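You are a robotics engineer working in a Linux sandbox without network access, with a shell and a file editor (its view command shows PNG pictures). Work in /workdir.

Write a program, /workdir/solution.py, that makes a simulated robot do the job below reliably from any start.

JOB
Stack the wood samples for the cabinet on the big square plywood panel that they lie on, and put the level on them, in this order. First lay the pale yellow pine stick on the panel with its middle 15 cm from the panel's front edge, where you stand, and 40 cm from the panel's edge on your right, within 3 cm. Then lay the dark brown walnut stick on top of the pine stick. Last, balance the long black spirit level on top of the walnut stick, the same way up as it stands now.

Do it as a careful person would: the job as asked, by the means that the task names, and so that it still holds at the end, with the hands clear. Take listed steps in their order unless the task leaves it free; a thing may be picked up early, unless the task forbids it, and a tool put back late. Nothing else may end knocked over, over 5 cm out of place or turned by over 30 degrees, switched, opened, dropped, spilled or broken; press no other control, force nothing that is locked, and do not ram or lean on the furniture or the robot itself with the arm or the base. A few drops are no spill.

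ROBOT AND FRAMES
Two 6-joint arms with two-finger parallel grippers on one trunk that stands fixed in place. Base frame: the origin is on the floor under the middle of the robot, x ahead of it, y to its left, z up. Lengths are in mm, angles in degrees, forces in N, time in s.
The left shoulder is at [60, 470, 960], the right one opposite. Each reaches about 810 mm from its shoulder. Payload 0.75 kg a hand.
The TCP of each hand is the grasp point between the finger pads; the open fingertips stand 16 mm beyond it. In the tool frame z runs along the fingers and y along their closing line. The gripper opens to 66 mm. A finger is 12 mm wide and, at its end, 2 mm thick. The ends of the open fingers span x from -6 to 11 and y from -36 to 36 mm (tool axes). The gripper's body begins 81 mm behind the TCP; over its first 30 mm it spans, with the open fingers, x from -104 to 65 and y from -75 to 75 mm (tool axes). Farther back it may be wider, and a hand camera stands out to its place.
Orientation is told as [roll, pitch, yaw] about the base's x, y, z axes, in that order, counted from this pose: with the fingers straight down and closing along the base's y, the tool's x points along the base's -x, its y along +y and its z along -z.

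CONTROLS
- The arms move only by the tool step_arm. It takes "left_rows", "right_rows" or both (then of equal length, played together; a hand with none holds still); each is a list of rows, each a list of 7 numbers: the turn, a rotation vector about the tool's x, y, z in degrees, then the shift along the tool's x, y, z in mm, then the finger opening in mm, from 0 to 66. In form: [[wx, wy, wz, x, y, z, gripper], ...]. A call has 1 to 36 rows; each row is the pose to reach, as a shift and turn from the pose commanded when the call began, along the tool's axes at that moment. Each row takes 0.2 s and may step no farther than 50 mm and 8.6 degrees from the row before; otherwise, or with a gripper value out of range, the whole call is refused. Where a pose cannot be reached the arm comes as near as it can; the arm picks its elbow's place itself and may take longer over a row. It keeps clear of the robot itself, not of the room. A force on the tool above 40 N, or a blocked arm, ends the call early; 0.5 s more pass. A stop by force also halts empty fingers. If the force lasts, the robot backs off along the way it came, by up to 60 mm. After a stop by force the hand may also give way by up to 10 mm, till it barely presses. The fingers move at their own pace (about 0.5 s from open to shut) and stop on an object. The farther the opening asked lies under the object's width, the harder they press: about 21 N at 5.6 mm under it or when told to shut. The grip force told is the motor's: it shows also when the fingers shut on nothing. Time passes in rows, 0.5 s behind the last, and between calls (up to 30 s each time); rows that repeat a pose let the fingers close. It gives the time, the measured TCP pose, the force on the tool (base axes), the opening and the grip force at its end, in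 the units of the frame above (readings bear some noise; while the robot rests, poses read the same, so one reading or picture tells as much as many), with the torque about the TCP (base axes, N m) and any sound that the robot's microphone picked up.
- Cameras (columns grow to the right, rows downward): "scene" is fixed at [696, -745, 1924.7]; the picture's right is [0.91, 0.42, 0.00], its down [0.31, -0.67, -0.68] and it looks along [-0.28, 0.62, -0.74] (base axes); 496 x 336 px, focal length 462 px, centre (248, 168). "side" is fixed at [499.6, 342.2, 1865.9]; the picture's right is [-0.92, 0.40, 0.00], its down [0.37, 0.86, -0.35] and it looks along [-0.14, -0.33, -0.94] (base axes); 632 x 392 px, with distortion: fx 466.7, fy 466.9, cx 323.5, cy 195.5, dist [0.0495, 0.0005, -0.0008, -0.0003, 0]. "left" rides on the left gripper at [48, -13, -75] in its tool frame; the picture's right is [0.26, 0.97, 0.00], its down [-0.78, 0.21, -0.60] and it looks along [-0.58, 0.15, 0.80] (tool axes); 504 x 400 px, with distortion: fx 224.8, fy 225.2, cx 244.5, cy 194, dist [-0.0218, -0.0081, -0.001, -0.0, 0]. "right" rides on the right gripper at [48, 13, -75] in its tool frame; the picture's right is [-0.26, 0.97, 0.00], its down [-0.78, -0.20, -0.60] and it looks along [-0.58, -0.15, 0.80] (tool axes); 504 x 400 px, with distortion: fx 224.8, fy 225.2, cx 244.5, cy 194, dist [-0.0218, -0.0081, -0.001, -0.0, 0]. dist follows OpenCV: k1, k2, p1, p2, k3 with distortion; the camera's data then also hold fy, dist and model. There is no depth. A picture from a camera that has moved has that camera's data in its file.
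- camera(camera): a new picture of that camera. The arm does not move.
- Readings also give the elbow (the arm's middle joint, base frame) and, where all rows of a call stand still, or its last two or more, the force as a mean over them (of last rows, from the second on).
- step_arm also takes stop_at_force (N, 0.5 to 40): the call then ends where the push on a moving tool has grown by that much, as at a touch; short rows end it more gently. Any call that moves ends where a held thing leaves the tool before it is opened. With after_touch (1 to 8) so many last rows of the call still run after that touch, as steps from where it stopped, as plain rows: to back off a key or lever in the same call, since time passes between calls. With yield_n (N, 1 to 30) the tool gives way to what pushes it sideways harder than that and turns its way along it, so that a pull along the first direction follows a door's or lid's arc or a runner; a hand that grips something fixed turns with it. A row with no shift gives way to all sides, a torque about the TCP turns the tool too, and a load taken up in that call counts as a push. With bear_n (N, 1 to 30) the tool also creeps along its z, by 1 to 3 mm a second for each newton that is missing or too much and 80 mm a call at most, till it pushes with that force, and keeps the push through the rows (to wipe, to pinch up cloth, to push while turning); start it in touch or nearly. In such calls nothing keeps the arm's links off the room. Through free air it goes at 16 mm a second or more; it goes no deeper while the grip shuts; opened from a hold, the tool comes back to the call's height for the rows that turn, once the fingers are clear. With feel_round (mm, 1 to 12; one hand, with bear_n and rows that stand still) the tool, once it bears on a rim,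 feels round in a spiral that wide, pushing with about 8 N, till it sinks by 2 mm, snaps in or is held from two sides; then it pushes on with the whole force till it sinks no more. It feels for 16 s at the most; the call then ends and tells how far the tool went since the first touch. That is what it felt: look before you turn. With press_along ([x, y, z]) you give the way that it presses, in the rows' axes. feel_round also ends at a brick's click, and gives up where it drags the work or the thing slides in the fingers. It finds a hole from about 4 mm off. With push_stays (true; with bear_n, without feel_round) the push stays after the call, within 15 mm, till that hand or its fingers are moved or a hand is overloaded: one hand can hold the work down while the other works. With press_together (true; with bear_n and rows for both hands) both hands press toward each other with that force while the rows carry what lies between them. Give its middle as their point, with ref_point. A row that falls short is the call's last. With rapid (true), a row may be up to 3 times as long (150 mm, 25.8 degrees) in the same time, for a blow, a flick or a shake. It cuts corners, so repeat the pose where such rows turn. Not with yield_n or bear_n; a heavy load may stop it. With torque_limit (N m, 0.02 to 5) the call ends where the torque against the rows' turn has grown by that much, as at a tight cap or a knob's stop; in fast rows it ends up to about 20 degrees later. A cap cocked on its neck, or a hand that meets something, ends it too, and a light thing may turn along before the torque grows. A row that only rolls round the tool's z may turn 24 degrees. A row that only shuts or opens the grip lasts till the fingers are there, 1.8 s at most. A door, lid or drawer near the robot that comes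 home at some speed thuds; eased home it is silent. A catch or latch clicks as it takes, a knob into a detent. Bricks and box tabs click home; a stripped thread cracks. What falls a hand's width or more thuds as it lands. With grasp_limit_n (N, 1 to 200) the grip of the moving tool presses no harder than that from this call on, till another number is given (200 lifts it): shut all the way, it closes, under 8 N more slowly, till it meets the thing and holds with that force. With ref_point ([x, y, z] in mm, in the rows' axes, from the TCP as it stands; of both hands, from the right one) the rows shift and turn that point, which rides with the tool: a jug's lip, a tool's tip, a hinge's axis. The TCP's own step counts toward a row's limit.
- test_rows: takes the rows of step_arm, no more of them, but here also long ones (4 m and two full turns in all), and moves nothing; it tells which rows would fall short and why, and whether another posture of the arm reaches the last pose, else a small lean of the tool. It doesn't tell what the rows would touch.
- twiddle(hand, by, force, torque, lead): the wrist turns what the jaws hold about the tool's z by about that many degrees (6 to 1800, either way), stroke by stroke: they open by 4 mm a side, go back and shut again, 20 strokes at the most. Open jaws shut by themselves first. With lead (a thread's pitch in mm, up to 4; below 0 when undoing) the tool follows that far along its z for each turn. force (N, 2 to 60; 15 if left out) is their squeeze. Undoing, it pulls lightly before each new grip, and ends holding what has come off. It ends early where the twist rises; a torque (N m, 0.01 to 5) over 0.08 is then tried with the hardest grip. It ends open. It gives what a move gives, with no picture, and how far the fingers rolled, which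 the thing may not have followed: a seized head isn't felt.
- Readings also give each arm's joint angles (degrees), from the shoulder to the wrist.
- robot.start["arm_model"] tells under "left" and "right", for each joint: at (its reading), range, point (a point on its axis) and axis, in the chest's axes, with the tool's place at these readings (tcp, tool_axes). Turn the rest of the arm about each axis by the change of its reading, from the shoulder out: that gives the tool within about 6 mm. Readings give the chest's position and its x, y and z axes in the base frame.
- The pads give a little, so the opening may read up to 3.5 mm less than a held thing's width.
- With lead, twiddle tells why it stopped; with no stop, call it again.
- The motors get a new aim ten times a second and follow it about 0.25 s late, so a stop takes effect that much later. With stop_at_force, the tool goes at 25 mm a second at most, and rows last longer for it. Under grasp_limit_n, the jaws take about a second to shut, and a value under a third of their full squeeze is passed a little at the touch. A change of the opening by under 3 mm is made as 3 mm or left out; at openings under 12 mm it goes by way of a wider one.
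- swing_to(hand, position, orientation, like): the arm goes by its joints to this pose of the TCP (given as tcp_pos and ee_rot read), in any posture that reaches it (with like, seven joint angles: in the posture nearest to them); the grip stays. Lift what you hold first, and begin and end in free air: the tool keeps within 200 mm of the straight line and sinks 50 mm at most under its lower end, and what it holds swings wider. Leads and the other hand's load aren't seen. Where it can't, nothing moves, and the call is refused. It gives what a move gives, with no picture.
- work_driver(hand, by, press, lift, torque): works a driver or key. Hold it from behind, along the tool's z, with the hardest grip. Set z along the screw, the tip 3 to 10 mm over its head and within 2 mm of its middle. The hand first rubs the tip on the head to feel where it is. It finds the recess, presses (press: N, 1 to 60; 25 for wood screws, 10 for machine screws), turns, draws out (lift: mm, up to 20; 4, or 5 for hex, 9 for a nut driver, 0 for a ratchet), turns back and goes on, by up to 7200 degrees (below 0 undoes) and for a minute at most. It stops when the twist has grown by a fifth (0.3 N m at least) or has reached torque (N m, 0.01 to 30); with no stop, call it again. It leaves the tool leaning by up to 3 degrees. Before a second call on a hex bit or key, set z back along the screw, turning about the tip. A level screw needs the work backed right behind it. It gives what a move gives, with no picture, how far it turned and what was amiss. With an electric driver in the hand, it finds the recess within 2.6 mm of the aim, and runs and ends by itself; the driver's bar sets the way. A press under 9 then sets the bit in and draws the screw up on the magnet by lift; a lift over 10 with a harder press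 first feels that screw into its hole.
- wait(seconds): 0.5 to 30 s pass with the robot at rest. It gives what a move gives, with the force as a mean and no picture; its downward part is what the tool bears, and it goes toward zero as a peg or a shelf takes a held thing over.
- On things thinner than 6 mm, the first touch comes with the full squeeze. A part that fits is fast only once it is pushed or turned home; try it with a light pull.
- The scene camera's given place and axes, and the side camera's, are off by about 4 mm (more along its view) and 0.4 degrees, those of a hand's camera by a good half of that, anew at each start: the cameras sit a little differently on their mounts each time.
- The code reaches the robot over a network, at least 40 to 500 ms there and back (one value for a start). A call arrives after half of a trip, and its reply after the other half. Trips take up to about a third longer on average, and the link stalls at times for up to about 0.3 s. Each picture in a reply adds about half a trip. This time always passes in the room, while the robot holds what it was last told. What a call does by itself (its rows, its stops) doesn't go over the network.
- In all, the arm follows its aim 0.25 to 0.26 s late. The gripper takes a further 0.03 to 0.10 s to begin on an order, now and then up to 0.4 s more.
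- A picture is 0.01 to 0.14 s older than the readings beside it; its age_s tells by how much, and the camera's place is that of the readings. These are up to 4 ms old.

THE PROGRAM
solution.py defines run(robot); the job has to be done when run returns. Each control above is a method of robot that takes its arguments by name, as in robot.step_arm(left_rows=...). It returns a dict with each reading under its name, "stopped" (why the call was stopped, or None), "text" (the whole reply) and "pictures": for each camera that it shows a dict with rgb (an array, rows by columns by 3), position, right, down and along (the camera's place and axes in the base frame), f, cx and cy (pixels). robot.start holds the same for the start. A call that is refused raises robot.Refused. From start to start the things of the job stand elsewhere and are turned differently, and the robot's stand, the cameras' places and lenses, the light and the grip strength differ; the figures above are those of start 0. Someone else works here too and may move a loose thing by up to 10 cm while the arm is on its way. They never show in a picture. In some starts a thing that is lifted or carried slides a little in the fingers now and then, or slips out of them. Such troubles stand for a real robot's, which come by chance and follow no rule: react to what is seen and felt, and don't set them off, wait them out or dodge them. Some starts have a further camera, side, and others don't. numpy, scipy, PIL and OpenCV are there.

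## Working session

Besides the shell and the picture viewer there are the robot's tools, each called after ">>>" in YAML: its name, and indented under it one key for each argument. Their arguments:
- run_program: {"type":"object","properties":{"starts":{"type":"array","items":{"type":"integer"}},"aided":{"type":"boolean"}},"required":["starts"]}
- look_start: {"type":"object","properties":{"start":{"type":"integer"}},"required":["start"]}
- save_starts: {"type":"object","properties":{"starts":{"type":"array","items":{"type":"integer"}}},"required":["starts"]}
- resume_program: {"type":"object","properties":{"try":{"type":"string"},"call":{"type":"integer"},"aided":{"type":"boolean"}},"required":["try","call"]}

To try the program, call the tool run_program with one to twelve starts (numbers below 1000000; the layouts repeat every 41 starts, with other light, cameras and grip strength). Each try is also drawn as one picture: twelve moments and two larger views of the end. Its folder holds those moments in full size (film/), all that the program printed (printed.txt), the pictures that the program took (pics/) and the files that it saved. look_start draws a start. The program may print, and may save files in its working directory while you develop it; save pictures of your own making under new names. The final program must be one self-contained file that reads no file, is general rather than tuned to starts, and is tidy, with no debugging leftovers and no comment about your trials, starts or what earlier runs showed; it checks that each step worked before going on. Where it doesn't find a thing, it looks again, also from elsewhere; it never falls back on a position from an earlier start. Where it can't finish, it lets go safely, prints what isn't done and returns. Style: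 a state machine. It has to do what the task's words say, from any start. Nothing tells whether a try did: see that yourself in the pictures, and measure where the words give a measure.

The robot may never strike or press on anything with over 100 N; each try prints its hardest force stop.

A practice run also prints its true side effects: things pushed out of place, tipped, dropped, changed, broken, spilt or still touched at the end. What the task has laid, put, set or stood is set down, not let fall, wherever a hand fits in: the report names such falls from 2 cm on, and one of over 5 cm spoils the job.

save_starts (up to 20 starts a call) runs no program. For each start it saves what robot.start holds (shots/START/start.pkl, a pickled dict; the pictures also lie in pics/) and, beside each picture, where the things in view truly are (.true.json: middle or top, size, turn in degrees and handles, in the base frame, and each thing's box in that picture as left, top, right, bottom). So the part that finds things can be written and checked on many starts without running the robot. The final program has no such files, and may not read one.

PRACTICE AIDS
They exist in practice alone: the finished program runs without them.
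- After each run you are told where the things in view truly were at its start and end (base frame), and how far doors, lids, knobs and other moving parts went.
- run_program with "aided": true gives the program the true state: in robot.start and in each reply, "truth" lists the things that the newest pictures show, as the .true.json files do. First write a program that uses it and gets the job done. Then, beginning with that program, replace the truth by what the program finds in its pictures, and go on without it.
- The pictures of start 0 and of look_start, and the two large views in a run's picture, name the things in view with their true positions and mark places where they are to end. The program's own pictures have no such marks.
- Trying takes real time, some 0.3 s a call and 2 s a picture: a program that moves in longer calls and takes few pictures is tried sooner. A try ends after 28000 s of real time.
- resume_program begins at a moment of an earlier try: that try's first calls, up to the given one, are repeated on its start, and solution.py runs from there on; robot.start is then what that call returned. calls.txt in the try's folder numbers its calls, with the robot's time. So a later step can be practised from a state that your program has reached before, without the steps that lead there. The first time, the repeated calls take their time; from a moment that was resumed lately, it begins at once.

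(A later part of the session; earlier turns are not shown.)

```bash
cd /workdir && cat src/f_job.py devrun.py rec.py
```

```text
# ---------------------------------------------------------------- the job

MAX_MOVES, MAX_UPSETS, MAX_NEW_GRIPS = 30, 15, 3
LOOK_HEIGHT = 80.0  # of the tool over its grasp, for the first look
HOVER_GAP = 16.0  # between a held thing and its place, while it is lined up
GIVE = 10.0  # by which a stretched arm that carries a thing is drawn in when friction stops it
LOOKOUTS = (("right", 260, 450, 25), ("left", 300, 400, 35), ("right", 350, 300, 50), ("right", 230, 520, -15),
            ("left", 260, 470, 0))  # hand, x, y outward, heading inward
STEPS = ("the pine stick does not lie at its place on the panel", "the walnut stick does not lie on the pine stick",
         "the level does not rest on the walnut stick")


class State(Enum):
    SURVEY = auto()
    SEARCH = auto()
    PLAN = auto()
    APPROACH = auto()
    GRASP = auto()
    STAND_UP = auto()
    DRAG = auto()
    LIFT = auto()
    CARRY = auto()
    LINE_UP = auto()
    SET_DOWN = auto()
    RELEASE = auto()
    RECOVER = auto()
    INSPECT = auto()
    GIVE_UP = auto()
    END = auto()


class Job:
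    """The state machine.  Each state has a method of its name, which returns the next state."""

    def __init__(self, robot):
        self.body = Body(robot)
        self.world = World(self.body)
        self.planner = Planner(self.world)
        self.move = None
        self.origin = None  # where a lifted thing can be put back
        self.moves = self.upsets = self.searches = self.new_grips = 0
        self.trouble = "the things did not stay where they were put"

    def run(self):
        state = State.SURVEY
        while state is not State.END:
            state = self.step(state)

    def step(self, state):
        try:
            return getattr(self, state.name.lower())()
        except Upset as upset:
            self.trouble = str(upset)
            self.upsets += 1
            return State.RECOVER if self.upsets <= MAX_UPSETS + 3 else State.GIVE_UP

    # Helpers

    @property
    def arm(self):
        return self.move.arm

    @property
    def clear_height(self):
        """A height of the tool at which the fingers pass over everything."""
        return max([PANEL_TOP + TALL_OBSTACLE] + [thing.top for thing in self.world.things.values()]) + 60

    def park(self, arm):
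        if self.body.miss(arm, arm.parked) > 40:
            self.body.rise(arm, self.clear_height)
            self.body.move(arm, arm.parked, 40, 8)

    def lookout(self):
        """An arm and a pose from which its camera sees the panel, or a long face of the toppled level."""
        if self.world.vial_hidden:
            level, distance = self.world.things["level"], (130, 70)[self.searches % 2]
            facing = [level.pose @ make_pose((0, -side * distance, 0), tool_axes(90 * side)) for side in (1, -1)]
            ways = itertools.product(self.body.arms.values(), [at_height(pose, PANEL_TOP + 170) for pose in facing])
            return max(ways, key=lambda way: way[0].slack(way[1]))
        hand, x, y, heading = LOOKOUTS[self.searches % len(LOOKOUTS)]
        arm = self.body.arms[hand]
        return arm, make_pose((x, y * arm.outward, PANEL_TOP + 290), tool_axes(-heading * arm.outward, 12))

    def look(self, fixed=True):
        moved = self.world.look(self.arm, self.move.thing, fixed)
        if moved:
            raise Upset(f"the {moved[0]} was not where it had been")

    def check_grip(self):
        if not self.arm.grips(self.move.thing):
            raise Upset(f"the {self.move.thing.name} is not in the fingers")

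    def target(self):
        """Where the held thing is to lie, going by where its support has last been seen."""
        move = self.move
        if not move.support:
            return move.target
        support = self.world.things[move.support]
        yaw = yaw_of(move.target) + wrap(yaw_of(support.pose) - yaw_of(move.target), 180)
        return flat_pose(*support.middle[:2], support.top + move.thing.size[2] / 2, yaw)

    def hoist(self, shortfall=0.0):
        """Rise till all of the held thing is at its travelling height, however it sits in the fingers."""
        thing = self.move.thing
        lacking = self.move.travel_z - thing.size[2] / 2 - thing.bottom
        if lacking > shortfall:
            self.body.rise(self.arm, self.arm.tool[2, 3] + lacking, give=GIVE)
            self.check_grip()

    def carry_over_target(self):
        """Carry the held thing a stretch at a time, and see after each whether it has slid."""
        arm, height = self.arm, self.move.travel_z
        path = arm.between(arm.tool, at_height(self.target(), height) @ inverse(arm.in_tool), 20, 3) @ arm.in_tool
        for stretch in split(path, 5):
            self.hoist(8.0)
            self.body.move(arm, at_height(stretch[-1], height) @ inverse(arm.in_tool), 20, 3, give=GIVE)
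            self.check_grip()
            self.world.watch(arm)

    def tool_over_target(self, gap):
        return raised(self.target() @ inverse(self.arm.in_tool), gap)

    def off_target(self):
        """The held thing's shift and turn from its target, in the target's axes."""
        return change_between(np.eye(4), inverse(self.target()) @ self.move.thing.pose)

    def misfit(self):
        """How badly the held thing is lined up over its target; under 1 is good."""
        along, across, gap, *angles = self.off_target()
        allowed = 3.0 if self.move.support else 6.0
        return max(abs(across) / allowed, abs(along) / 8, gap / (HOVER_GAP + 10), np.linalg.norm(angles) / allowed)

    # States

    def survey(self):
        self.move = None
        for arm in self.body.arms.values():
            self.park(arm)
        self.world.survey()
        return State.PLAN

    def search(self):
        """Look with a hand camera, from another place each time."""
        if self.searches >= 2 * len(LOOKOUTS):
            return State.GIVE_UP
        arm, lookout = self.lookout()
        self.searches += 1
        arm.opening = FULL_OPENING
        self.body.move(arm, lookout, 40, 8)
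        self.world.survey(arm)
        self.park(arm)
        return State.PLAN

    def plan(self):
        if not self.world.complete:
            self.trouble = "not all of the things and the panel's corner could be found"
            return State.SEARCH
        if layers_done(self.world.things, self.world.goal) == len(ORDER):
            return State.END
        if self.moves >= MAX_MOVES or self.upsets >= MAX_UPSETS:
            return State.GIVE_UP
        moves = self.planner.plan()
        if not moves:
            self.trouble = "no way was found to bring the things to the stack"
            return State.SEARCH
        self.move = moves[0]
        self.origin = None if self.move.dragged else self.move.thing.pose
        self.moves += 1
        self.searches = 0
        self.world.things[self.move.thing.name] = self.move.thing
        return State.APPROACH

    def approach(self):
        move, arm, thing = self.move, self.arm, self.move.thing
        arm.opening = move.opening
        high = move.grasp(thing.pose, LOOK_HEIGHT)
        self.body.move(arm, at_height(high, max(self.clear_height, high[2, 3]) + 15), 40, 8)
        self.body.move(arm, high)
        self.look()
        hover = move.grasp(thing.pose, hover_height(thing))
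        self.body.move(arm, hover, 15)
        self.body.settle(arm, hover, 4.0)
        self.look(fixed=False)
        self.body.settle(arm, move.grasp(thing.pose, hover_height(thing)), 4.0)
        return State.GRASP

    def grasp(self):
        move, arm, thing = self.move, self.arm, self.move.thing
        grasp = move.grasp(thing.pose)
        self.body.move(arm, move.grasp(thing.pose, 12), 10)
        self.body.move(arm, grasp, 5)
        self.body.settle(arm, grasp)
        if self.body.miss(arm, grasp) > 10:
            raise Upset(f"the fingers did not get round the {thing.name}")
        if arm.lift_force > PRESSING and not move.vial_side:  # a fingertip touches the panel
            self.body.move(arm, raised(arm.tool, 4), 5)
        self.body.grip(arm, 0.0)
        self.check_grip()
        if move.vial_side:
            return State.STAND_UP
        arm.take_up(thing)
        return State.DRAG if move.dragged else State.LIFT

    def stand_up(self):
        """Roll the toppled level past its balance point, just over the panel; let go, it settles on its foot."""
        move, arm, thing = self.move, self.arm, self.move.thing
        poses = thing.pose @ rolling_up(thing, move.vial_side, 4)
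        arm.held, arm.in_tool = thing, inverse(move.grasp(np.eye(4)))
        self.body.rise(arm, arm.tool[2, 3] + HOVER_GAP, 5.0)
        for pose in poses[1:]:
            self.body.move(arm, raised(move.grasp(pose), HOVER_GAP), 5, 3)
            self.check_grip()
        self.body.settle(arm, raised(move.grasp(poses[-1]), HOVER_GAP), 5.0)
        return State.SET_DOWN

    def drag(self):
        """Slide the thing over the panel, easing it up a little so as not to press on it."""
        arm = self.arm
        height = arm.tool[2, 3] + 3
        for stretch in split(arm.between(arm.tool, self.move.target @ self.move.hold, 10, 2), 4):
            self.body.move(arm, at_height(stretch[-1], height), 10, 2)
            self.check_grip()
            if arm.lift_force > PRESSING:
                height = max(height, arm.tool[2, 3] + 5)
        self.body.settle(arm, at_height(stretch[-1], height), 8.0, 2)
        return State.SET_DOWN

    def lift(self):
        thing = self.move.thing
        self.hoist()
        self.look()
        over_top = inverse(self.arm.in_tool)[2, 3] - thing.size[2] / 2
        if over_top > 6 and self.new_grips < MAX_NEW_GRIPS:
            self.new_grips += 1
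            raise Upset(f"the {thing.name} slid down to the fingertips")
        return State.CARRY

    def carry(self):
        self.carry_over_target()
        return State.LINE_UP

    def line_up(self):
        for _ in range(4):
            self.look()
            if self.misfit() < 1:
                return State.SET_DOWN
            for _ in range(6):
                if self.misfit() > 0.7:
                    gap = np.clip(self.off_target()[2], 9.0, HOVER_GAP)
                    self.body.move(self.arm, self.tool_over_target(gap), 10, 3)
            self.check_grip()
        if self.misfit() > 2.5:
            raise Upset(f"the {self.move.thing.name} could not be lined up with its place")
        return State.SET_DOWN

    def set_down(self):
        """Lower the thing in short steps till the arm no longer follows them.

        Friction alone can stall the arm for a while, so a long stall is needed where neither the
        force nor the height tells of a touch.
        """
        arm, lag = self.arm, 0.0
        for _ in range(60):
            gap, height = self.move.thing.middle[2] - self.target()[2, 3], arm.tool[2, 3]
            felt = arm.lift_force > (PRESSING if gap < 12 else FIRM)
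            if lag >= (2.5 if felt else 14 if gap < 5 else 45):
                return State.RELEASE
            if gap < -16:
                break
            over = self.tool_over_target(gap) if gap > 7 else arm.tool
            self.body.play(arm, [make_pose(over[:3, 3] - 4 * UP, arm.tool[:3, :3])], rests=2)
            self.check_grip()
            sunk = height - arm.tool[2, 3]
            lag = 0.0 if sunk > 2.5 else lag + 4 - max(sunk, 0)
        raise Upset(f"the {self.move.thing.name} did not come to rest on its place")

    def release(self):
        move, arm, thing = self.move, self.arm, self.move.thing
        arm.held = None
        thing.pose = flat_pose(*thing.middle[:2], self.target()[2, 3], yaw_of(thing.pose))
        self.body.grip(arm, move.release_opening)
        if move.vial_side:
            self.body.move(arm, arm.tool @ BACK_OFF, 6)
        self.body.rise(arm, arm.tool[2, 3] + hover_height(thing), 8.0)
        return State.INSPECT if move.vial_side else State.SURVEY

    def recover(self):
        """Put a thing that is still held back where it was, else right where it is, and look again."""
        if not self.move:
            return State.SURVEY
        move, arm, thing = self.move, self.arm, self.move.thing
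        self.planner.shun(move)
        if not (arm.held and arm.grips(thing)):
            arm.held = None
            self.body.grip(arm, move.opening)
            return State.INSPECT
        if move.vial_side:
            return State.RELEASE
        origin, self.origin, move.support = self.origin, None, None
        if origin is None:
            move.target = flat_pose(*thing.middle[:2], PANEL_TOP + thing.size[2] / 2, yaw_of(thing.pose))
            return State.SET_DOWN
        move.target = origin
        if np.linalg.norm(self.off_target()[:2]) > 20 or abs(self.off_target()[5]) > 6:
            self.carry_over_target()
        self.body.move(arm, self.tool_over_target(HOVER_GAP + 8), 10, 3)
        return State.LINE_UP

    def inspect(self):
        """Find the thing of the last move anew, with the hand's camera above where it has been."""
        arm, thing = self.arm, self.move.thing
        over = flat_pose(*thing.middle, yaw_of(thing.pose)) @ self.move.hold
        self.body.rise(arm, self.clear_height)
        self.body.move(arm, at_height(over, self.clear_height + 30), 40, 8)
        self.world.things.pop(thing.name, None)
        self.world.survey(arm)
        return State.SURVEY

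    def give_up(self):
        for arm in self.body.arms.values():
            with contextlib.suppress(Upset):
                if arm.held:
                    self.body.grip(arm, self.move.opening)
                self.park(arm)
        done = layers_done(self.world.things, self.world.goal) if self.world.corner_seen else 0
        print(f"Not done: {'; '.join(STEPS[done:])}. The last trouble was that {self.trouble}.")
        return State.END


def run(robot):
    Job(robot).run()


def _describe(m):
    return '%s %s %s s%d p%d r%d o%d/%d (%d,%d,%d)->(%d,%d,%d) z%d c%.1f'%(m.thing.name,m.arm.hand[0].upper(),'RIGHT%+d'%m.vial_side if m.vial_side else 'drag' if m.dragged else 'lift',m.hold[0,3],round(np.degrees(np.arccos(-m.hold[2,2]))),round(turn_of(m.lean[:3,:3])[0]),m.opening,m.release_opening,*m.thing.middle[:2],yaw_of(m.thing.pose),*m.target[:2,3],yaw_of(m.target),max(0,m.travel_z-m.thing.middle[2]),m.cost)
def _things(w):
    return ' '.join('%s(%.0f,%.0f,%.0f|%.1f)'%(n[0],*t.middle,yaw_of(t.pose)) for n,t in w.things.items())
def _truth(robot):
    if not robot.truth: return ''
    return ' TRUTH '+' '.join('%s(%.0f,%.0f,%.0f|%.1f t%.1f)'%(x['name'].split()[-1][0] if 'level' in x['name'] else x['name'][0],*x['centre'],x['yaw']+(90 if 'pine' in x['name'] else 0),x.get('tilt',0)) for x in robot.truth if any(k in x['name'] for k in ('pine','walnut','level')))
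def run(robot):
    import time, traceback
    robot=Recorder(robot); note=robot.note
    now=robot.start
    global RESUME
    if isinstance(RESUME,list): RESUME=min(RESUME,key=lambda r: abs(r[2]-now['time_s']))
    if RESUME: robot.start=_pickle.load(open(f'/workdir/runs/{RESUME[0]}/log.pkl','rb'))[0][2]; robot.log[0]=('start',{},robot.start)
    if NO_SIDE: robot.start=dict(robot.start); robot.start['pictures']={k:v for k,v in robot.start['pictures'].items() if k!='side'}
    job=Job(robot); w=job.world; snaps=[]
    note('cameras',job.body.fixed_cameras)
    if RESUME:
        S=_pickle.load(open(f'/workdir/runs/{RESUME[0]}/snaps.pkl','rb'))[RESUME[1]][4]
        w.things={nm:Thing(nm,sz.copy(),p.copy()) for nm,(sz,p) in S['things'].items()}
        w.panel=Thing('panel',np.zeros(3),S['panel'].copy()); w.corner_seen=S['corner_seen']; w.mounts=dict(S['mounts'])
        for h,d in S['arms'].items():
            for kk in ('error','doubt','checked_at','opening'): setattr(job.body.arms[h],kk,d[kk])
            job.body.arms[h].read(now)
    rng=np.random.default_rng(int(abs(robot.start['left_tcp_pos'][0]*10+robot.start['pictures']['scene']['position'][0]*100)))
    if 'topple' in TESTS:
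        lift=job.lift; did=[]
        def lift2():
            arm,thing=job.arm,job.move.thing
            if thing.name!='level' or len(did)>=2 or thing.toppled: return lift()
            did.append(1); p=raised(thing.pose,6); it=inverse(arm.in_tool)
            opts=[p@make_pose(np.zeros(3),turn([s*42,0,0])) for s in rng.permutation([1,-1])]
            opts=[o for o in opts if arm.slack(o@it)>0] or [max(opts,key=lambda o:arm.slack(o@it))]
            note('TEST topple'); job.body.move(arm,opts[0]@it,10,4); job.body.settle(arm,opts[0]@it); arm.held=None
            job.body.grip(arm,66); job.body.move(arm,opts[0]@raised(it,60),15); job.body.rise(arm,1050); job.body.grip(arm,0)
            raise Upset('test: toppled')
        job.lift=lift2
    if 'shift' in TESTS:
        app=job.approach; did2=[]
        def app2():
            if len(did2)<3 and rng.random()<0.5:
                t=job.move.thing; d=rng.uniform(15,100); a=rng.uniform(0,6.28); did2.append(1)
                t.pose=nudged(t.pose,np.array([d*np.cos(a),d*np.sin(a),0,0,0,rng.uniform(-15,15)])); note('TEST shift',t.name,round(d))
            return app()
        job.approach=app2
    if 'tilt' in TESTS:
        play=job.body.play; phase=[None]
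        def play2(arm,poses,rests=1):
            r=play(arm,poses,rests)
            if job.move and job.move.vial_side and phase[0] in ('SET_DOWN','RELEASE'):
                robot.camera(camera=arm.hand); t=[x for x in robot.truth or [] if 'level' in x['name']]
                if t: note('        true',t[0]['centre'],'tilt',t[0].get('tilt'),'yaw',t[0]['yaw'],t[0].get('foot_top_z'))
            return r
        job.body.play=play2; step0=job.step
        def step2(state): phase[0]=state.name; return step0(state)
        job.step=step2
    def wrap_method(obj,name,after):
        f=getattr(obj,name)
        def g(*a,**k):
            t0=time.process_time(); n0=len(robot.log)
            if name in ('look','survey'): snaps.append((name,n0,[getattr(x,'hand',getattr(x,'name',x)) for x in a],k,_snapshot(w)))
            r=f(*a,**k); after(r,time.process_time()-t0,*a); return r
        setattr(obj,name,g)
    def after_look(r,dt,arm,*a):
        note(f' LOOK[{len(snaps)-1}] {dt:.1f}s',r,'err',arm.error,'sd',np.sqrt(arm.doubt.diagonal()),_things(w),_truth(robot))
        if arm.held: note('      off',job.off_target(),'in hand',change_between(job.move.hold,inverse(arm.in_tool)))
    wrap_method(w,'look',after_look)
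    wrap_method(w,'watch',lambda r,dt,arm: note(f' WATCH {dt:.1f}s off',job.off_target(),'in hand',change_between(job.move.hold,inverse(arm.in_tool)),_truth(robot)))
    wrap_method(w,'survey',lambda r,dt,*a: note(f' SURVEY[{len(snaps)-1}] {dt:.1f}s corner',w.corner_seen,'goal',w.goal[:2],_things(w),_truth(robot)))
    wrap_method(job.planner,'plan',lambda r,dt: note(f' PLAN {dt:.1f}s\n    '+'\n    '.join(_describe(m) for m in r or [])))
    step=job.step
    def traced(state):
        n=job.upsets; extra=''
        if job.move and job.arm.held: extra=job.off_target()
        note(state.name,extra); r=step(state)
        if job.upsets>n: note('UPSET',job.trouble)
        return r
    job.step=traced
    try: job.run()
    except Exception: note('CRASH',traceback.format_exc()); print('CRASH')
    finally:
        note('END moves',job.moves,'upsets',job.upsets); robot.save(); _pickle.dump(snaps,open('snaps.pkl','wb'))
def _snapshot(w):
    return dict(things={n:(t.size.copy(),t.pose.copy()) for n,t in w.things.items()},panel=None if w.panel is None else w.panel.pose.copy(),corner_seen=w.corner_seen,mounts=dict(w.mounts),
        arms={h:{k:(v.name if isinstance(v,Thing) else v) for k,v in vars(a).items()} for h,a in w.body.arms.items()})


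import pickle as _pickle
np.set_printoptions(precision=1, suppress=True, linewidth=220, floatmode='fixed')
class Recorder:
    def __init__(s, robot):
        s.r = robot; s.start = robot.start; s.Refused = robot.Refused; s.log = [('start', {}, robot.start)]; s.f = open('trace.txt', 'w'); s.truth = None; s.known = {}
    def note(s, *a):
        print(*a, file=s.f, flush=True)
    def __getattr__(s, name):
        def call(**k):
            r = getattr(s.r, name)(**k); s.log.append((name, k, r))
            if 'truth' in r:
                s.known.update({t['name']: t for t in r['truth']}); s.truth = list(s.known.values())
            if name == 'step_arm':
                h = 'left' if 'left_rows' in k else 'right'; rows = k[h + '_rows']
                s.note(f"   #{len(s.log)-1} t{r['time_s']:.0f} {h[0]} n{len(rows)} g{rows[-1][6]:.0f}", r[h + '_tcp_pos'], r[h + '_ee_rot'], 'F', r[h + '_ft_force'], 'w', r[h + '_width'], r[h + '_grasp_force'], r['stopped'] or '', [v for kk, v in r.items() if 'reach' in kk] or '', [v for kk, v in r.items() if 'sound' in kk or 'hear' in kk] or '')
            return r
        return call
    def save(s):
        _pickle.dump(s.log, open('log.pkl', 'wb'))
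```

```bash
cd /workdir && cat src/b_vision.py
```

```text
# ---------------------------------------------------------------- pictures

def finger_corners(side, opening):
    """Corners of a hull round one finger, in tool axes."""
    rings = ((17, -3, 8, 0, 3), (-55, -36, 22, 7, 32), (-80, -42, 26, 7, 34))
    return np.vstack([box_corners((x0, side * (opening / 2 + y0), z), (x1, side * (opening / 2 + y1), z))
                      for z, x0, x1, y0, y1 in rings])


def sample(image, pixels):
    """Bilinear values of an image at pixels of any shape (..., 2)."""
    flat = np.ascontiguousarray(pixels, np.float32).reshape(-1, 2)
    padded = np.zeros((-(-max(len(flat), 1) // 1024) * 1024, 2), np.float32)
    padded[:len(flat)] = flat
    values = cv2.remap(image, padded.reshape(-1, 1024, 2), None, cv2.INTER_LINEAR,
                       borderMode=cv2.BORDER_REPLICATE)
    return values.reshape((-1,) + image.shape[2:])[:len(flat)].reshape(pixels.shape[:-1] + image.shape[2:])


def camera_pose(picture):
    axes = np.array([picture["right"], picture["down"], picture["along"]]).T
    return make_pose(picture["position"], Rotation.from_matrix(axes).as_matrix())


class View:
    """A picture, its colour classes, and the pose of the mount that its camera rides on.

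    The mount of a hand camera is the tool; a fixed camera is its own mount.
    """

    def __init__(self, name, picture, on_mount):
        self.name = name
        self.rgb = picture["rgb"].astype(np.float32)
        self.focal = np.array([picture["f"], picture.get("fy", picture["f"])])
        self.centre = np.array([picture["cx"], picture["cy"]]) - 0.5
        self.dist = np.asarray(picture.get("dist", np.zeros(5)), float)
        self.on_mount = on_mount
        self.told = camera_pose(picture) @ inverse(on_mount)
        self.mount = self.told
        self.clear = np.ones(self.rgb.shape[:2], np.float32)
        self.white = None  # the colour of the bare panel
        self.classes = {}

    @property
    def camera(self):
        return self.mount @ self.on_mount

    def project(self, points, camera=None):
        """Pixels of points; those that the lens cannot take in get a pixel far outside."""
        local = carry(np.linalg.inv(self.camera if camera is None else camera), points)
        depth = np.maximum(local[..., 2], 1e-3)
        x, y = local[..., 0] / depth, local[..., 1] / depth
        valid = (local[..., 2] > 5) & (x * x + y * y < 3.2)
        x, y = x * valid, y * valid
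        k1, k2, p1, p2, k3 = self.dist
        r2 = x * x + y * y
        scale = 1 + r2 * (k1 + r2 * (k2 + r2 * k3))
        bent = np.stack([x * scale + 2 * p1 * x * y + p2 * (r2 + 2 * x * x),
                         y * scale + p1 * (r2 + 2 * y * y) + 2 * p2 * x * y], -1)
        return np.where(valid[..., None], bent * self.focal + self.centre, -1e4)

    def shows(self, pixels, border=3):
        height, width = self.clear.shape
        inside = ((pixels >= border) & (pixels < (width - border, height - border))).all(-1)
        return inside & (sample(self.clear, pixels) > 0.5)

    def hide(self, corners, margin):
        """Mark the picture of a convex part of the robot as hidden."""
        mix = np.linspace(0, 1, 9)[:, None, None, None]
        pixels = self.project(mix * corners[:, None] + (1 - mix) * corners[None]).reshape(-1, 2)
        pixels = pixels[pixels[:, 0] > -1e3]
        if len(pixels) > 2:
            hull = cv2.convexHull(np.round(pixels).astype(np.int32))
            cv2.fillConvexPoly(self.clear, hull, 0)
            cv2.polylines(self.clear, [hull], True, 0, 2 * margin + 1)

    def fill_patches(self):
        """Take light spots within a small patch of something else for part of it, not for bare panel."""
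        other = ((self.classes["panel"] < 0.4) & (self.clear > 0)).astype(np.uint8)
        for contour in cv2.findContours(other, cv2.RETR_LIST, cv2.CHAIN_APPROX_SIMPLE)[0]:
            if max(cv2.boundingRect(contour)[2:]) < 70:
                cv2.fillConvexPoly(self.classes["panel"], cv2.convexHull(contour), 0)

    def classify(self, things, last_white):
        """Sort the pixels by their colour relative to the bare panel's, which cancels the light."""
        smooth = cv2.GaussianBlur(self.rgb, (0, 0), 0.8) + 2
        ground = np.stack(np.meshgrid(np.arange(260, 700, 8), np.arange(-700, 700, 8), PANEL_TOP), -1).reshape(-1, 3)
        for thing in things:
            ground = ground[~blocked(self.camera[:3, 3], ground, thing)]
        pixels = self.project(ground)
        colours = np.vstack([sample(smooth, pixels[self.shows(pixels)]), np.tile(last_white, (20, 1))])
        colours = colours[colours[:, 1] > 0.65 * np.percentile(colours[:, 1], 90)]
        blueness = np.log(colours[:, 2] / colours[:, 0])
        self.white = np.median(colours[blueness > np.percentile(blueness, 80) - 0.08], 0)
        red, light, blue = np.moveaxis(np.log(smooth / self.white), -1, 0)
        red, blue = red - light, blue - light
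        vial = ramp(-red, 0.03, 0.09) * ramp(-blue, 0.12, 0.3) * ramp(light, -1.0, -0.7)
        grey = ramp(np.abs(red), 0.15, 0.08) * ramp(blue, -0.25, -0.12) * ramp(light, -0.3, -0.5)
        no_shadow = ramp(4 * (blue - red) - light, 0.55, 0.9)  # the level is darker than a shadow, or bluer
        self.classes = {
            "pine": ramp(-blue, 0.24, 0.33) * ramp(red, 0.0, 0.05) * ramp(red + 0.5 * blue, 0.06, 0.0)
            * ramp(light, -2.2, -1.8),
            "walnut": ramp(red, 0.08, 0.16) * ramp(red + 0.5 * blue, 0.03, 0.1) * ramp(light, -0.35, -0.6),
            "level": np.maximum(grey * no_shadow, vial),
            "vial": vial,
            "panel": ramp(light, -0.75, -0.45) * ramp(blue, -0.17, -0.09) * ramp(red, 0.13, 0.07),
        }
        self.classes["bare"] = self.classes["panel"] * ramp(light, -0.4, -0.25)
        self.classes = {name: value.astype(np.float32) for name, value in self.classes.items()}


# ---------------------------------------------------------------- outlines

def outline_edges(thing, eye):
    """The edges that bound a thing as seen from the eye, as (start, end, a point inside)."""
    if thing.name == "panel":
        corner, back, left = carry(thing.pose, np.array([[0, 0, 0], [330, 0, 0], [0, PANEL_SIDE, 0.0]]))
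        inside = carry(thing.pose, np.array([40.0, 40.0, 0.0])) - corner
        return [(corner, back, inside), (corner, left, inside)]
    half = thing.size / 2
    local_eye = carry(inverse(thing.pose), eye)
    edges = []
    for along in range(3):
        a, b = (along + 1) % 3, (along + 2) % 3
        for sign_a, sign_b in itertools.product((-1, 1), repeat=2):
            if (sign_a * local_eye[a] > half[a]) != (sign_b * local_eye[b] > half[b]):
                ends = np.zeros((2, 3))
                ends[:, along] = -half[along], half[along]
                ends[:, a], ends[:, b] = sign_a * half[a], sign_b * half[b]
                inward = -thing.pose[:3, :3] @ ends.mean(0)
                edges.append((*carry(thing.pose, ends), inward))
    return edges


def blocked(eye, points, thing):
    """Which lines of sight from the eye to the points pass through the thing."""
    into = inverse(thing.pose)
    start = carry(into, eye)
    rays = carry(into, points) - start
    rays[np.abs(rays) < 1e-9] = 1e-9
    hits = (np.array([[[-1.0]], [[1.0]]]) * (thing.size / 2 + 1.0) - start) / rays
    enter, leave = hits.min(0).max(-1), hits.max(0).min(-1)
    return (enter < leave) & (leave > 0) & (enter < 0.995)


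def seen_against(eye, points, panel):
    """Which lines of sight from the eye through the points end on the panel."""
    rays = points - eye
    hits = eye + rays * (PANEL_TOP - eye[2]) / np.minimum(rays[:, 2:], -1e-3)
    on_panel = carry(inverse(panel.pose), hits)[:, :2]
    return np.all((on_panel > 0) & (on_panel < PANEL_SIDE), 1)


def outline(view, thing, others, spacing=4.0):
    """Visible points on a thing's outline: where they are, their pixels, outward normals and worth.

    A normal's length is the unit in which its edge is sought: a pixel, or more close to the lens.
    """
    eye = view.camera[:3, 3]
    found = [np.zeros((0, 8))]
    for start, end, inward in outline_edges(thing, eye):
        length = np.linalg.norm(end - start)
        points = np.linspace(start, end, int(length / 1.5))
        pixels = view.project(points)
        tangents = view.project(points + (end - start) / length) - pixels
        speeds = np.linalg.norm(tangents, axis=1)
        usable = view.shows(pixels) & (speeds > 0.02) & (speeds < 50)
        units = np.clip(0.6 * view.focal[0] / np.linalg.norm(points - eye, axis=1), 1.0, 4.0)
        run = np.cumsum(1.5 * np.where(usable, speeds, 0) / units)
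        step = spacing * (2.5 if thing.name == "panel" else 1.0)
        keep = usable & (np.diff(np.floor(run / step), prepend=0) > 0) & (run > 2) & (run < run[-1] - 2)
        points, pixels, tangents = points[keep], pixels[keep], tangents[keep] / speeds[keep, None]
        normals = tangents[:, ::-1] * (1, -1) * units[keep, None]
        towards = view.project(points + inward / np.linalg.norm(inward)) - pixels
        normals *= -np.sign((normals * towards).sum(1))[:, None]
        # The level's shadow, which falls toward the robot, may be as dark as the level itself.
        shaded = thing.name == "level" and inward[0] > 0.25 * np.linalg.norm(inward[:2])
        found.append(np.c_[points, pixels, normals, np.full(len(points), 0.1 if shaded else 1.0)])
    found = np.vstack(found)
    pixel_size = np.linalg.norm(found[:, :3] - eye, axis=1, keepdims=True) / view.focal[0]
    inside = found[:, :3] - 2.5 * pixel_size * found[:, 5:7] @ view.camera[:3, :2].T
    for other in others:
        if other.name not in (thing.name, "panel"):
            free = ~blocked(eye, found[:, :3], other) & ~blocked(eye, inside, other)
            found, inside = found[free], inside[free]
        elif other.name == "panel" and thing.name == "level":
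            found[~seen_against(eye, found[:, :3], other), 7] = 0.1  # the floor is as dark, too
    return np.split(found, [3, 5, 7], 1)


def class_step(view, name, pixels, normals):
    """How clearly the thing's colour ends at these pixels (-1 to 1)."""
    depths = np.array([1.5, 3.0])[:, None] * normals[..., None, :]
    inner = sample(view.classes[name], pixels[..., None, :] - depths).mean(-1)
    outer = sample(view.classes[name], pixels[..., None, :] + depths).mean(-1)
    return inner - outer


def find_edges(view, name, pixels, normals, reach):
    """For each outline point, the offset along its normal of the real edge, and its weight."""
    offsets = np.arange(-reach, reach + 0.1, 0.5)
    line = pixels[:, None] + offsets[:, None] * normals[:, None]
    normal = normals[:, None]
    rows = np.arange(len(pixels))
    nearness = np.exp(-0.5 * (offsets / reach) ** 2)
    seen = view.shows(line, 2) & view.shows(line + 2 * normal, 0) & view.shows(line - 2 * normal, 0)
    step = class_step(view, name, line, normal) * seen
    if reach > 4:
        best = (step * nearness).argmax(1)
        return offsets[best], ramp(step[rows, best], 0.3, 0.7)
    along = normal[..., ::-1] * (1, -1)
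    change = sum(sample(view.rgb, line + shift * along + 0.75 * normal)
                 - sample(view.rgb, line + shift * along - 0.75 * normal) for shift in (-1.3, 0, 1.3))
    strength = np.linalg.norm(change / (3 * view.white), axis=-1) * seen
    best = np.clip((strength * nearness * (step > 0.15)).argmax(1), 1, len(offsets) - 2)
    before, peak, after = (strength[rows, best + k] for k in (-1, 0, 1))
    fine = np.clip(0.25 * (after - before) / np.maximum(2 * peak - before - after, 1e-4), -0.5, 0.5)
    return offsets[best] + fine, ramp(step[rows, best], 0.15, 0.5) * ramp(peak, 0.04, 0.12)


def on_back(level, along, across=0.0):
    """Points along the level's face that bears the vial, so far off its middle line."""
    sideways, outward = np.eye(3)[[2, 1] if level.toppled else [1, 2]]
    return carry(level.pose, np.outer(along, (1, 0, 0)) + across * sideways + outward * (level.size / 2 + 1))


def find_vial(view, level):
    """The vial marks the level's middle: its offset along the level, told like that of an edge point."""
    along = np.arange(-60.0, 61.0, 1.0)
    points = on_back(level, along)
    pixels = view.project(points)
    vial = along[sample(view.classes["vial"], pixels) > 0.3]
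    offset = vial.mean() if len(vial) else 0.0
    whole = 34 < len(vial) < 53 and view.shows(pixels[np.abs(along - offset) < 26]).all()
    found = (points[60], pixels[60], pixels[64] - pixels[60], offset / 4, 2.0)
    return [np.array([value])[:int(whole)] for value in found]


def measure(view, thing, others, reach):
    """Points of a thing, their pixels and normals, how far off they are found, and their weights."""
    points, pixels, normals, worth = outline(view, thing, others)
    offsets, weights = find_edges(view, thing.name, pixels, normals, reach)
    found = [points, pixels, normals, offsets, weights * worth[:, 0]]
    return [np.concatenate(pair) for pair in zip(found, find_vial(view, thing))] if thing.name == "level" else found


def edge_rows(view, points, pixels, normals, pivot):
    """How the points' offsets along their normals change with a shift and a turn about the pivot."""
    slopes = np.stack([((view.project(points + 0.1 * axis) - pixels) * normals).sum(1) * 10
                       for axis in np.eye(3)], 1) / (normals ** 2).sum(1, keepdims=True)
    return np.hstack([slopes, np.radians(np.cross(points - pivot, slopes))])


def spread(shift, angle, axes=np.eye(3)):
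    """Information matrix of a pose that is known to within these deviations along the axes."""
    both = np.kron(np.eye(2), axes)
    return both @ np.diag(1 / np.r_[np.broadcast_to(shift, 3), np.broadcast_to(angle, 3)] ** 2) @ both.T


def fit(views, things, priors, reaches=(12, 9, 6, 3, 3, 2.5), grips=()):
    """Move the things and the camera mounts till the outlines lie on the edges in the pictures.

    priors maps each name to (pose, information).  A grip (hand, thing, pose in the tool,
    information) ties a held thing to the mount of that hand's camera.
    """
    names = [view.name for view in views] + [thing.name for thing in things]
    block = {name: slice(6 * i, 6 * i + 6) for i, name in enumerate(names)}
    for reach in reaches:
        poses = {view.name: view.mount for view in views} | {thing.name: thing.pose for thing in things}
        matrix, vector = np.zeros((6 * len(names),) * 2), np.zeros(6 * len(names))
        for name in names:
            pose, information = priors[name]
            matrix[block[name], block[name]] += information
            vector[block[name]] += information @ change_between(poses[name], pose)
        for hand, name, in_tool, information in grips:
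            rows = np.zeros((6, len(vector)))
            rows[:, block[name]], rows[:, block[hand]] = np.eye(6), -np.eye(6)
            rows[:3, block[hand]][:, 3:] = np.radians(np.cross(np.eye(3), poses[name][:3, 3] - poses[hand][:3, 3]))
            matrix += rows.T @ information @ rows
            vector += rows.T @ information @ change_between(poses[name], poses[hand] @ in_tool)
        measured = []
        for view, thing in itertools.product(views, things):
            points, pixels, normals, offsets, weights = measure(view, thing, things, reach)
            if len(points):
                rows = np.zeros((len(points), len(vector)))
                rows[:, block[thing.name]] = edge_rows(view, points, pixels, normals, thing.middle)
                rows[:, block[view.name]] = -edge_rows(view, points, pixels, normals, view.mount[:3, 3])
                measured.append(np.c_[rows, offsets, weights])
        measured = np.vstack(measured + [np.zeros((0, len(vector) + 2))])
        rows, offsets, weights = measured[:, :-2], measured[:, -2], measured[:, -1]
        noise = max(1.0, reach / 4)
        step = np.zeros(len(vector))
        for tolerance in (reach, reach / 2, reach / 4, reach / 4):
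            weighted = rows.T * weights / (1 + ((offsets - rows @ step) / tolerance) ** 2) / noise ** 2
            total = matrix + weighted @ rows
            step = np.linalg.solve(total, vector + weighted @ offsets)
        for view in views:
            view.mount = nudged(view.mount, step[block[view.name]])
        for thing in things:
            thing.pose = nudged(thing.pose, step[block[thing.name]])
    covariance = np.linalg.inv(total)
    return {name: covariance[block[name], block[name]] for name in names}


def on_edge(view, name, pixels, normals):
    """Which outline points lie on an edge of the thing's colour."""
    offsets, weights = find_edges(view, name, pixels, normals, 3)
    return (weights > 0.3) & (np.abs(offsets) < 1.6)


def agreement(view, thing, others):
    """How many outline points of the thing the view should show, and how many it does show."""
    _, pixels, normals, worth = outline(view, thing, others)
    return np.array([worth.sum(), worth[on_edge(view, thing.name, pixels, normals)].sum()])


def in_plain_view(view, points, thing, others):
    """Which points of a thing are in the picture, hidden neither by the robot nor by the other things."""
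    seen = view.shows(view.project(points))
    for other in others:
        if other.name not in (thing.name, "panel"):
            seen &= ~blocked(view.camera[:3, 3], points, other)
    return seen


def vacated(view, thing, others):
    """Along how much of the thing's back the view shows bare panel instead."""
    along = np.arange(-thing.size[0] / 2 + 6, thing.size[0] / 2 - 5, 2.0)
    points = carry(thing.pose, np.c_[along, np.zeros((len(along), 2))] + UP * thing.size[2] / 4)
    bare = sample(view.classes["bare"], view.project(points)) > 0.5
    return 2.0 * np.sum(bare & in_plain_view(view, points, thing, others))


def vial_vote(view, level, others):
    """1 if the view shows the vial where it belongs, -1 if it should but does not, else 0."""
    band = np.array([on_back(level, np.linspace(-30, 30, 13), across) for across in np.linspace(-12, 12, 9)])
    sight, outward = view.camera[:3, 3] - band[4, 6], band[4, 6] - level.middle
    breadth = SIZES["level"][1] * view.focal[0] * (sight @ outward) / (sight @ sight) / np.linalg.norm(outward)
    green = sample(view.classes["vial"], view.project(band)).max(0)
    there, missing = green[4:9].mean() > 0.3 and breadth > 0, green.max() < 0.2 and breadth > 3
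    return int(there) - int(missing) if in_plain_view(view, band[4, 4:9], level, others).all() else 0


def aim_camera(view, things, information):
    """Move a hand camera's mount, within its doubt, to where the outlines fit the picture best."""
    outlines = [(thing.name, *outline(view, thing, things, 10.0)) for thing in things]
    root = np.linalg.cholesky(np.linalg.inv(information))
    random = np.random.default_rng(0)
    leaders = np.zeros((1, 6))
    for scatter, blur in ((1.2, 5.0), (0.5, 4.0), (0.25, 2.5), (0.12, 1.5)):
        draws = np.vstack([leaders, random.choice(leaders, 1500) + scatter * random.standard_normal((1500, 6))])
        changes = draws @ root.T
        mounts = np.tile(np.eye(4), (len(draws), 1, 1))
        mounts[:, :3, :3] = turn(changes[:, 3:]) @ view.mount[:3, :3]
        mounts[:, :3, 3] = view.mount[:3, 3] + changes[:, :3]
        scores = -0.3 * (draws ** 2).sum(1)
        for name, points, _, normals, worth in outlines:
            pixels = view.project(points, mounts @ view.on_mount)
            depth = 1.5 * blur * normals / np.linalg.norm(normals, axis=1, keepdims=True)
            inner, outer = sample(cv2.GaussianBlur(view.classes[name], (0, 0), blur),
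                                  np.stack([pixels - depth, pixels + depth]))
            scores += ((inner - outer) * view.shows(pixels)) @ worth[:, 0]
        leaders = draws[np.argsort(-scores)[:12]]
    view.mount = nudged(view.mount, root @ leaders[0])


# ---------------------------------------------------------------- searching the panel

CELL = 4.0
GRID = np.stack(np.meshgrid(np.arange(60, 960, CELL), np.arange(-1000, 900, CELL), indexing="ij"), -1)


def plan_view(views, name, heights, blend=np.mean):
    """Map from above of where the views show a colour at all of the heights; -1 where none can tell."""
    maps = []
    for view in views:
        pixels = [view.project(np.dstack([GRID, np.full(GRID.shape[:2], z)])) for z in heights]
        unseen = ~np.all([view.shows(p, 1) for p in pixels], 0)
        maps.append(np.ma.array(np.min([sample(view.classes[name], p) for p in pixels], 0), mask=unseen))
    return blend(np.ma.array(maps), 0).filled(-1).astype(np.float32)


def footprints(things, margin):
    """Map from above of how high the things stand over the panel, each widened by a margin."""
    heights = np.zeros(GRID.shape[:2], np.float32)
    for thing in sorted(things, key=lambda thing: thing.top):
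        half = thing.size / 2 + (margin, margin, 0)
        cells = (carry(thing.pose, box_corners(-half, half))[:, :2] - GRID[0, 0]) / CELL
        hull = cv2.convexHull(np.round(16 * cells[:, ::-1]).astype(np.int32))
        cv2.fillConvexPoly(heights, hull, float(thing.top - PANEL_TOP), shift=4)
    return heights


def disc(cells):
    return cv2.getStructuringElement(cv2.MORPH_ELLIPSE, (cells, cells))


def patches(cells):
    """The connected parts of a map from above, without specks and slivers."""
    count, labels = cv2.connectedComponents(cv2.morphologyEx(cells.astype(np.uint8), cv2.MORPH_OPEN, disc(5)))
    return [labels == label for label in range(1, count) if np.sum(labels == label) * CELL ** 2 > 1000]


def look_up(plan, points):
    """The values of a map from above under points."""
    cells = np.rint((points[..., :2] - GRID[0, 0]) / CELL).astype(int)
    return plan[np.clip(cells[..., 0], 0, plan.shape[0] - 1), np.clip(cells[..., 1], 0, plan.shape[1] - 1)]


def best_match(image, pattern, yaws, bonus=0.0):
    """Where and how turned a pattern(along, across) -> weights fits a plan view best."""
    best = (-np.inf, 0.0, 0.0, 0.0)
    steps = np.arange(-70, 71) * CELL
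    x, y = np.meshgrid(steps, steps, indexing="ij")
    for yaw in yaws:
        cos, sin = np.cos(np.radians(yaw)), np.sin(np.radians(yaw))
        kernel = pattern(x * cos + y * sin, y * cos - x * sin).astype(np.float32)
        scores = cv2.filter2D(image, -1, kernel, borderType=cv2.BORDER_CONSTANT) + bonus
        cell = np.unravel_index(scores.argmax(), scores.shape)
        best = max(best, (float(scores[cell]), *GRID[cell], float(yaw)))
    return best


def search_thing(views, name, size, foot):
    """The best place for a thing of this size that rests at this height, and how well it fits."""
    def pattern(along, across):
        gap = np.maximum(np.abs(along) - size[0] / 2, np.abs(across) - size[1] / 2)
        inside, ring = gap < -2, (gap > 5) & (gap < 18)
        return inside / inside.sum() - ring / ring.sum()

    image = plan_view(views, name, (foot + 4, foot + size[2] - 3))
    image[image < 0] = 0.3
    bonus = 0.0
    if size == SIZES["level"]:
        vial = np.maximum(plan_view(views, "vial", (foot + size[2],)), 0)
        bonus = 0.4 * np.sqrt(ramp(cv2.GaussianBlur(vial, (0, 0), 3.0), 0.0, 0.4))
    score, x, y, yaw = best_match(image, pattern, np.arange(0, 180, 2.5 if name == "level" else 5), bonus)
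    return score, Thing(name, np.array(size), flat_pose(x, y, foot + size[2] / 2, yaw))


def search_panel(views):
    """The panel, with its origin at its front right corner and its x running back from the robot."""
    image = plan_view(views, "panel", (PANEL_TOP,))
    image = np.pad(np.where(image < 0, 0, 2 * image - 1), 1)
    best = (-np.inf,)
    for yaw in np.arange(-30, 30.1, 1.0):
        turned = GRID @ flat_pose(0, 0, 0, yaw)[:2, :2].T
        bare = sample(image, ((turned - GRID[0, 0]) / CELL + 1)[..., ::-1])
        rise = np.convolve(bare.sum(1), np.repeat([1, -1], 6), "same")
        row = int(rise[:100].argmax())
        if rise[row] > best[0]:
            best = (rise[row], yaw, row, bare[row + 2:row + 35].mean(0))
    _, yaw, row, strip = best
    sums = np.r_[0, np.cumsum(strip)]
    columns = np.arange(len(strip))
    cover = sums[np.minimum(columns + int(PANEL_SIDE / CELL), len(strip))] - sums[columns]
    column = int((cover + 1e-4 * columns).argmax())
    corner = make_pose((*(GRID[row, column] - CELL / 2), 0))
    return Thing("panel", np.zeros(3), flat_pose(0, 0, PANEL_TOP, yaw) @ corner)
```

```bash
cd /workdir && cat t32.py t35.py loop.py t31.py && cat dev.py | head -80 && ls v | head -30 && ls v | wc -l && ls shots | tr '\n' ' '
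```

```text
from t31 import *
import cProfile,pstats
run,i=sys.argv[1].split(':'); w=world_at(run,int(i)); P=Planner(w); P.prepare()
for leeway,pat in eval(sys.argv[2]):
    n=[0,0]; st,cl=P.stacking,P.clearing; hist={}
    def s2(things,done,yaw): n[0]+=1; hist[('s',done)]=hist.get(('s',done),0)+1; return st(things,done,yaw)
    def c2(things,done,yaw,name): n[1]+=1; hist[(name[0],done)]=hist.get((name[0],done),0)+1; return cl(things,done,yaw,name)
    P.stacking,P.clearing=s2,c2
    t0=time.time(); pr=cProfile.Profile() if 'prof' in sys.argv else None
    moves=pr.runcall(P.search,leeway,pat) if pr else P.search(leeway,pat)
    print(leeway,pat,'%.1fs'%(time.time()-t0),n,hist); print(*[describe(m) for m in moves or []],sep='\n')
    P.stacking,P.clearing=st,cl
    if pr: pstats.Stats(pr).sort_stats('cumtime').print_stats(16)
from t31 import *
import dev
run,i=sys.argv[1].split(':'); w=world_at(run,int(i))
pickle.dump((w.things,w.panel,w.obstacles,w.in_sight),open(f'v/w_{run}_{i}.pkl','wb'))
ims=[cv2.resize(picture(w,[],0),None,fx=3,fy=3,interpolation=0)]
im=np.dstack([w.taken[0]*120,w.taken[1]*120,w.taken[2]*250]).astype(np.uint8)[::-1,::-1][:,70:450]
ims.append(cv2.resize(im,None,fx=3,fy=3,interpolation=0))
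for v in w.views: ims.append(cv2.resize(v.rgb.astype(np.uint8)[...,::-1],None,fx=1.8,fy=1.8))
H=max(x.shape[0] for x in ims);W_=max(x.shape[1] for x in ims)
out=np.zeros((2*H,2*W_,3),np.uint8)
for k,x in enumerate(ims[:4]): out[(k//2)*H:(k//2)*H+x.shape[0],(k%2)*W_:(k%2)*W_+x.shape[1]]=x
cv2.imwrite('v/a.png',cv2.resize(out,None,fx=0.7,fy=0.7,interpolation=cv2.INTER_AREA))
c=GRID[(w.obstacles>0)&(GRID[...,0]<560)&(abs(GRID[...,1])<600)]; print(c.min(0),c.max(0))
c=GRID[(w.obstacles>50)&(GRID[...,0]<560)&(abs(GRID[...,1])<600)]; print(c.min(0),c.max(0))
"""closed-loop planner test: python loop.py first last [v]; 0..29 known layouts, 100+ synthetic"""
import pickle,os,copy
from t8 import *
from multiprocessing import Pool
def base(s):
    f=f'v/base_{s}.pkl'
    d,th=load(s); w=World(Body(Fake(d,['scene','side'])))
    if not os.path.exists(f):
        w.survey(); pickle.dump(({n:(t.size,t.pose) for n,t in w.things.items()},w.panel.pose,w.obstacles,w.in_sight),open(f,'wb'))
    things,panel,w.obstacles,w.in_sight=pickle.load(open(f,'rb'))
    w.things={n:Thing(n,*v) for n,v in things.items()}; w.panel=Thing('panel',np.zeros(3),panel); w.corner_seen=True
    return w
def layout(k):
    if k<100: return base(k)
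    rng=np.random.default_rng(k); s=int(rng.choice([6,16,8,7,23,12,13,17,19,20,24,29,2,0,1,4,25,9] if k<200 else [6,16,16,8,20])); w=base(s); w.base=s
    P=w.panel.pose; far=P[0,3]>280
    while True:
        th={}
        for n,(x,y,yaw) in dict(level=((160,340),(300,510),(0,180)),pine=((55,250),(470,690),(0,0)),walnut=((65,270),(170,375),(0,180))).items():
            for _ in range(50):
                t=Thing(n,np.array(SIZES[n]),P@flat_pose(rng.uniform(*x),rng.uniform(*y),SIZES[n][2]/2,rng.uniform(*yaw)))
                if not look_up(np.maximum(w.obstacles,footprints(th.values(),25)),carry(t.pose,t.underside(8))).any() and carry(inverse(P),t.corners())[:,0].min()>-75: th[n]=t; break
        if len(th)==3: break
    w.things=th; return w
def one(k):
    cv2.setNumThreads(1); rng=np.random.default_rng(k+5); w=layout(k); P=Planner(w); log=[]; times=[]; end='LONG'
    for n in range(16):
        if layers_done(w.things,w.goal)==3: end='ok'; break
        t0=time.process_time(); moves=P.plan(); times.append(time.process_time()-t0)
        if not moves: end='NONE'; break
        m=moves[0]; log.append(describe(m)+' [%d] %.0fs'%(len(moves),times[-1])); t=m.target
        if m.support: s=w.things[m.support]; t=flat_pose(*s.middle[:2],t[2,3],yaw_of(t)+wrap(yaw_of(s.pose)-yaw_of(t),180))
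        sd=(4,4,2) if m.dragged else (2,2,1) if m.support else (3,3,1.2)
        e=rng.normal(0,sd); w.things[m.thing.name]=m.thing.at(nudged(t,np.array([e[0],e[1],0,0,0,e[2]])))
        for x in w.things.values(): x.pose=nudged(x.pose,np.r_[rng.normal(0,0.4,2),0,0,0,rng.normal(0,0.1)])
    return k,end,log,times,getattr(w,'base',k)
if __name__=='__main__':
    ks=[k for r in sys.argv[1].split(',') for k in (range(int(r.split('-')[0]),int(r.split('-')[1])+1) if '-' in r else [int(r)])]; R=[]
    with Pool(2) as p:
        for k,end,log,times,b in p.imap(one,ks):
            R.append((end,len(log),sum(times),sum(' r0 ' not in l for l in log),sum('drag' in l for l in log)))
            if 'v' in sys.argv: print(k,b,end,*log,sep='\n    ',flush=True)
            elif end!='ok' or len(log)>7 or sum(times)>60: print(k,'base',b,end,len(log),'moves %.0fs'%sum(times),flush=True)
    ok=[r for r in R if r[0]=='ok']; print('ok',len(ok),'of',len(R),'moves %.2f'%np.mean([r[1] for r in ok]),'time %.1f'%np.mean([r[2] for r in R]),'rolled %.2f drags %.2f'%(np.mean([r[3] for r in ok]),np.mean([r[4] for r in ok])))
"""world of a run after a given survey, chained from the start (with obstacle map)"""
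from replay import *
from t8 import describe,picture
import time
def world_at(run,upto):
    log,snaps=loaded(run)
    w=None
    for i,(name,n,a,k,S) in enumerate(snaps[:upto+1]):
        if name!='survey': continue
        w2,go,T,_=restore(run,i)
        if w is not None:
            for key in ('obstacles','in_sight','ever_seen','ever_free','taken','first_views','whites'): setattr(w2,key,getattr(w,key))
        go(); w=w2
    return w
if __name__=='__main__':
    run,i=sys.argv[1].split(':'); w=world_at(run,int(i))
    pickle.dump((w.things,w.panel,w.obstacles,w.in_sight),open(f'v/w_{run}_{i}.pkl','wb'))
    P=Planner(w); P.prepare(); ims=[]
    for leeway,pat in ((7,500),(3,500),(7,3000)):
        t0=time.time(); moves=P.search(leeway,pat); print(leeway,pat,'%.1fs'%(time.time()-t0),*[describe(m) for m in moves or []],sep='\n   ')
        ims.append(cv2.resize(picture(w,moves,0),None,fx=2,fy=2,interpolation=0))
    tile(ims,2,'v/a.png')
import glob
_src=''.join(open(f).read() for f in sorted(glob.glob('/workdir/src/[a-y]_*.py')))
open('/workdir/_mod.py','w').write(_src)
from _mod import *
from data import *
NAMES={'pine':'pine offcut','walnut':'walnut offcut','level':'spirit level'}
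def truth_things(th):
    out={}
    for n,k in NAMES.items():
        if k in th:
            t=th[k]; out[n]=Thing(n,np.array(SIZES[n]),flat_pose(t['centre'][0],t['centre'][1],t['centre'][2],t['yaw']+(90 if n=='pine' else 0))); out[n].tilt=t.get('tilt',0)
    t=th['square plywood panel']; P=flat_pose(*t['centre'][:2],932,0.573)@make_pose([-762.5,-762.5,0]); out['panel']=Thing('panel',np.zeros(3),P)
    return out
def draw(view,things,scale=2,cls=False):
    im=view.rgb[...,::-1].copy(); im=255*(im/255)**0.7
    if cls: im=255*np.dstack([view.classes['level']*0.7+view.classes['panel']*0.2,view.classes['pine']+view.classes['panel']*0.2+view.classes['vial'],view.classes['walnut']+view.classes['pine']+view.classes['panel']*0.2]).clip(0,1)
    im[...,1]+=40*(1-view.clear)
    im=cv2.resize(im.clip(0,255).astype(np.uint8),None,fx=scale,fy=scale,interpolation=cv2.INTER_LINEAR)
    for t in things:
        pts,px,n,_=outline(view,t,things)
        if not len(px): continue
        o,w=find_edges(view,t.name,px,n,3)
        for p,oo,ww in zip(px,o,w):
            cv2.circle(im,tuple(np.round((p+0.5)*scale-0.5).astype(int)),3 if view.name in HANDS else 1,(0,255,0) if ww>0.3 and abs(oo)<1.6 else (0,0,255),-1)
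    return im
def tile(ims,n,path):
    h=max(i.shape[0] for i in ims); w=max(i.shape[1] for i in ims)
    ims=[cv2.copyMakeBorder(i,0,h-i.shape[0],0,w-i.shape[1],cv2.BORDER_CONSTANT) for i in ims]
    while len(ims)%n: ims.append(np.zeros_like(ims[0]))
    cv2.imwrite(path,np.vstack([np.hstack(ims[i:i+n]) for i in range(0,len(ims),n)]))
a.png
b.png
b_new.txt
b_old.txt
b_scene.txt
b_vision_old.py
base_0.pkl
base_1.pkl
base_10.pkl
base_11.pkl
base_12.pkl
base_13.pkl
base_14.pkl
base_15.pkl
base_16.pkl
base_17.pkl
base_18.pkl
base_19.pkl
base_2.pkl
base_20.pkl
base_21.pkl
base_22.pkl
base_23.pkl
base_24.pkl
base_25.pkl
base_26.pkl
base_27.pkl
base_28.pkl
base_29.pkl
base_3.pkl
58
0 1 10 11 12 13 14 15 16 17 18 19 2 20 21 22 23 24 25 26 27 28 29 3 4 5 6 7 8 9 
```

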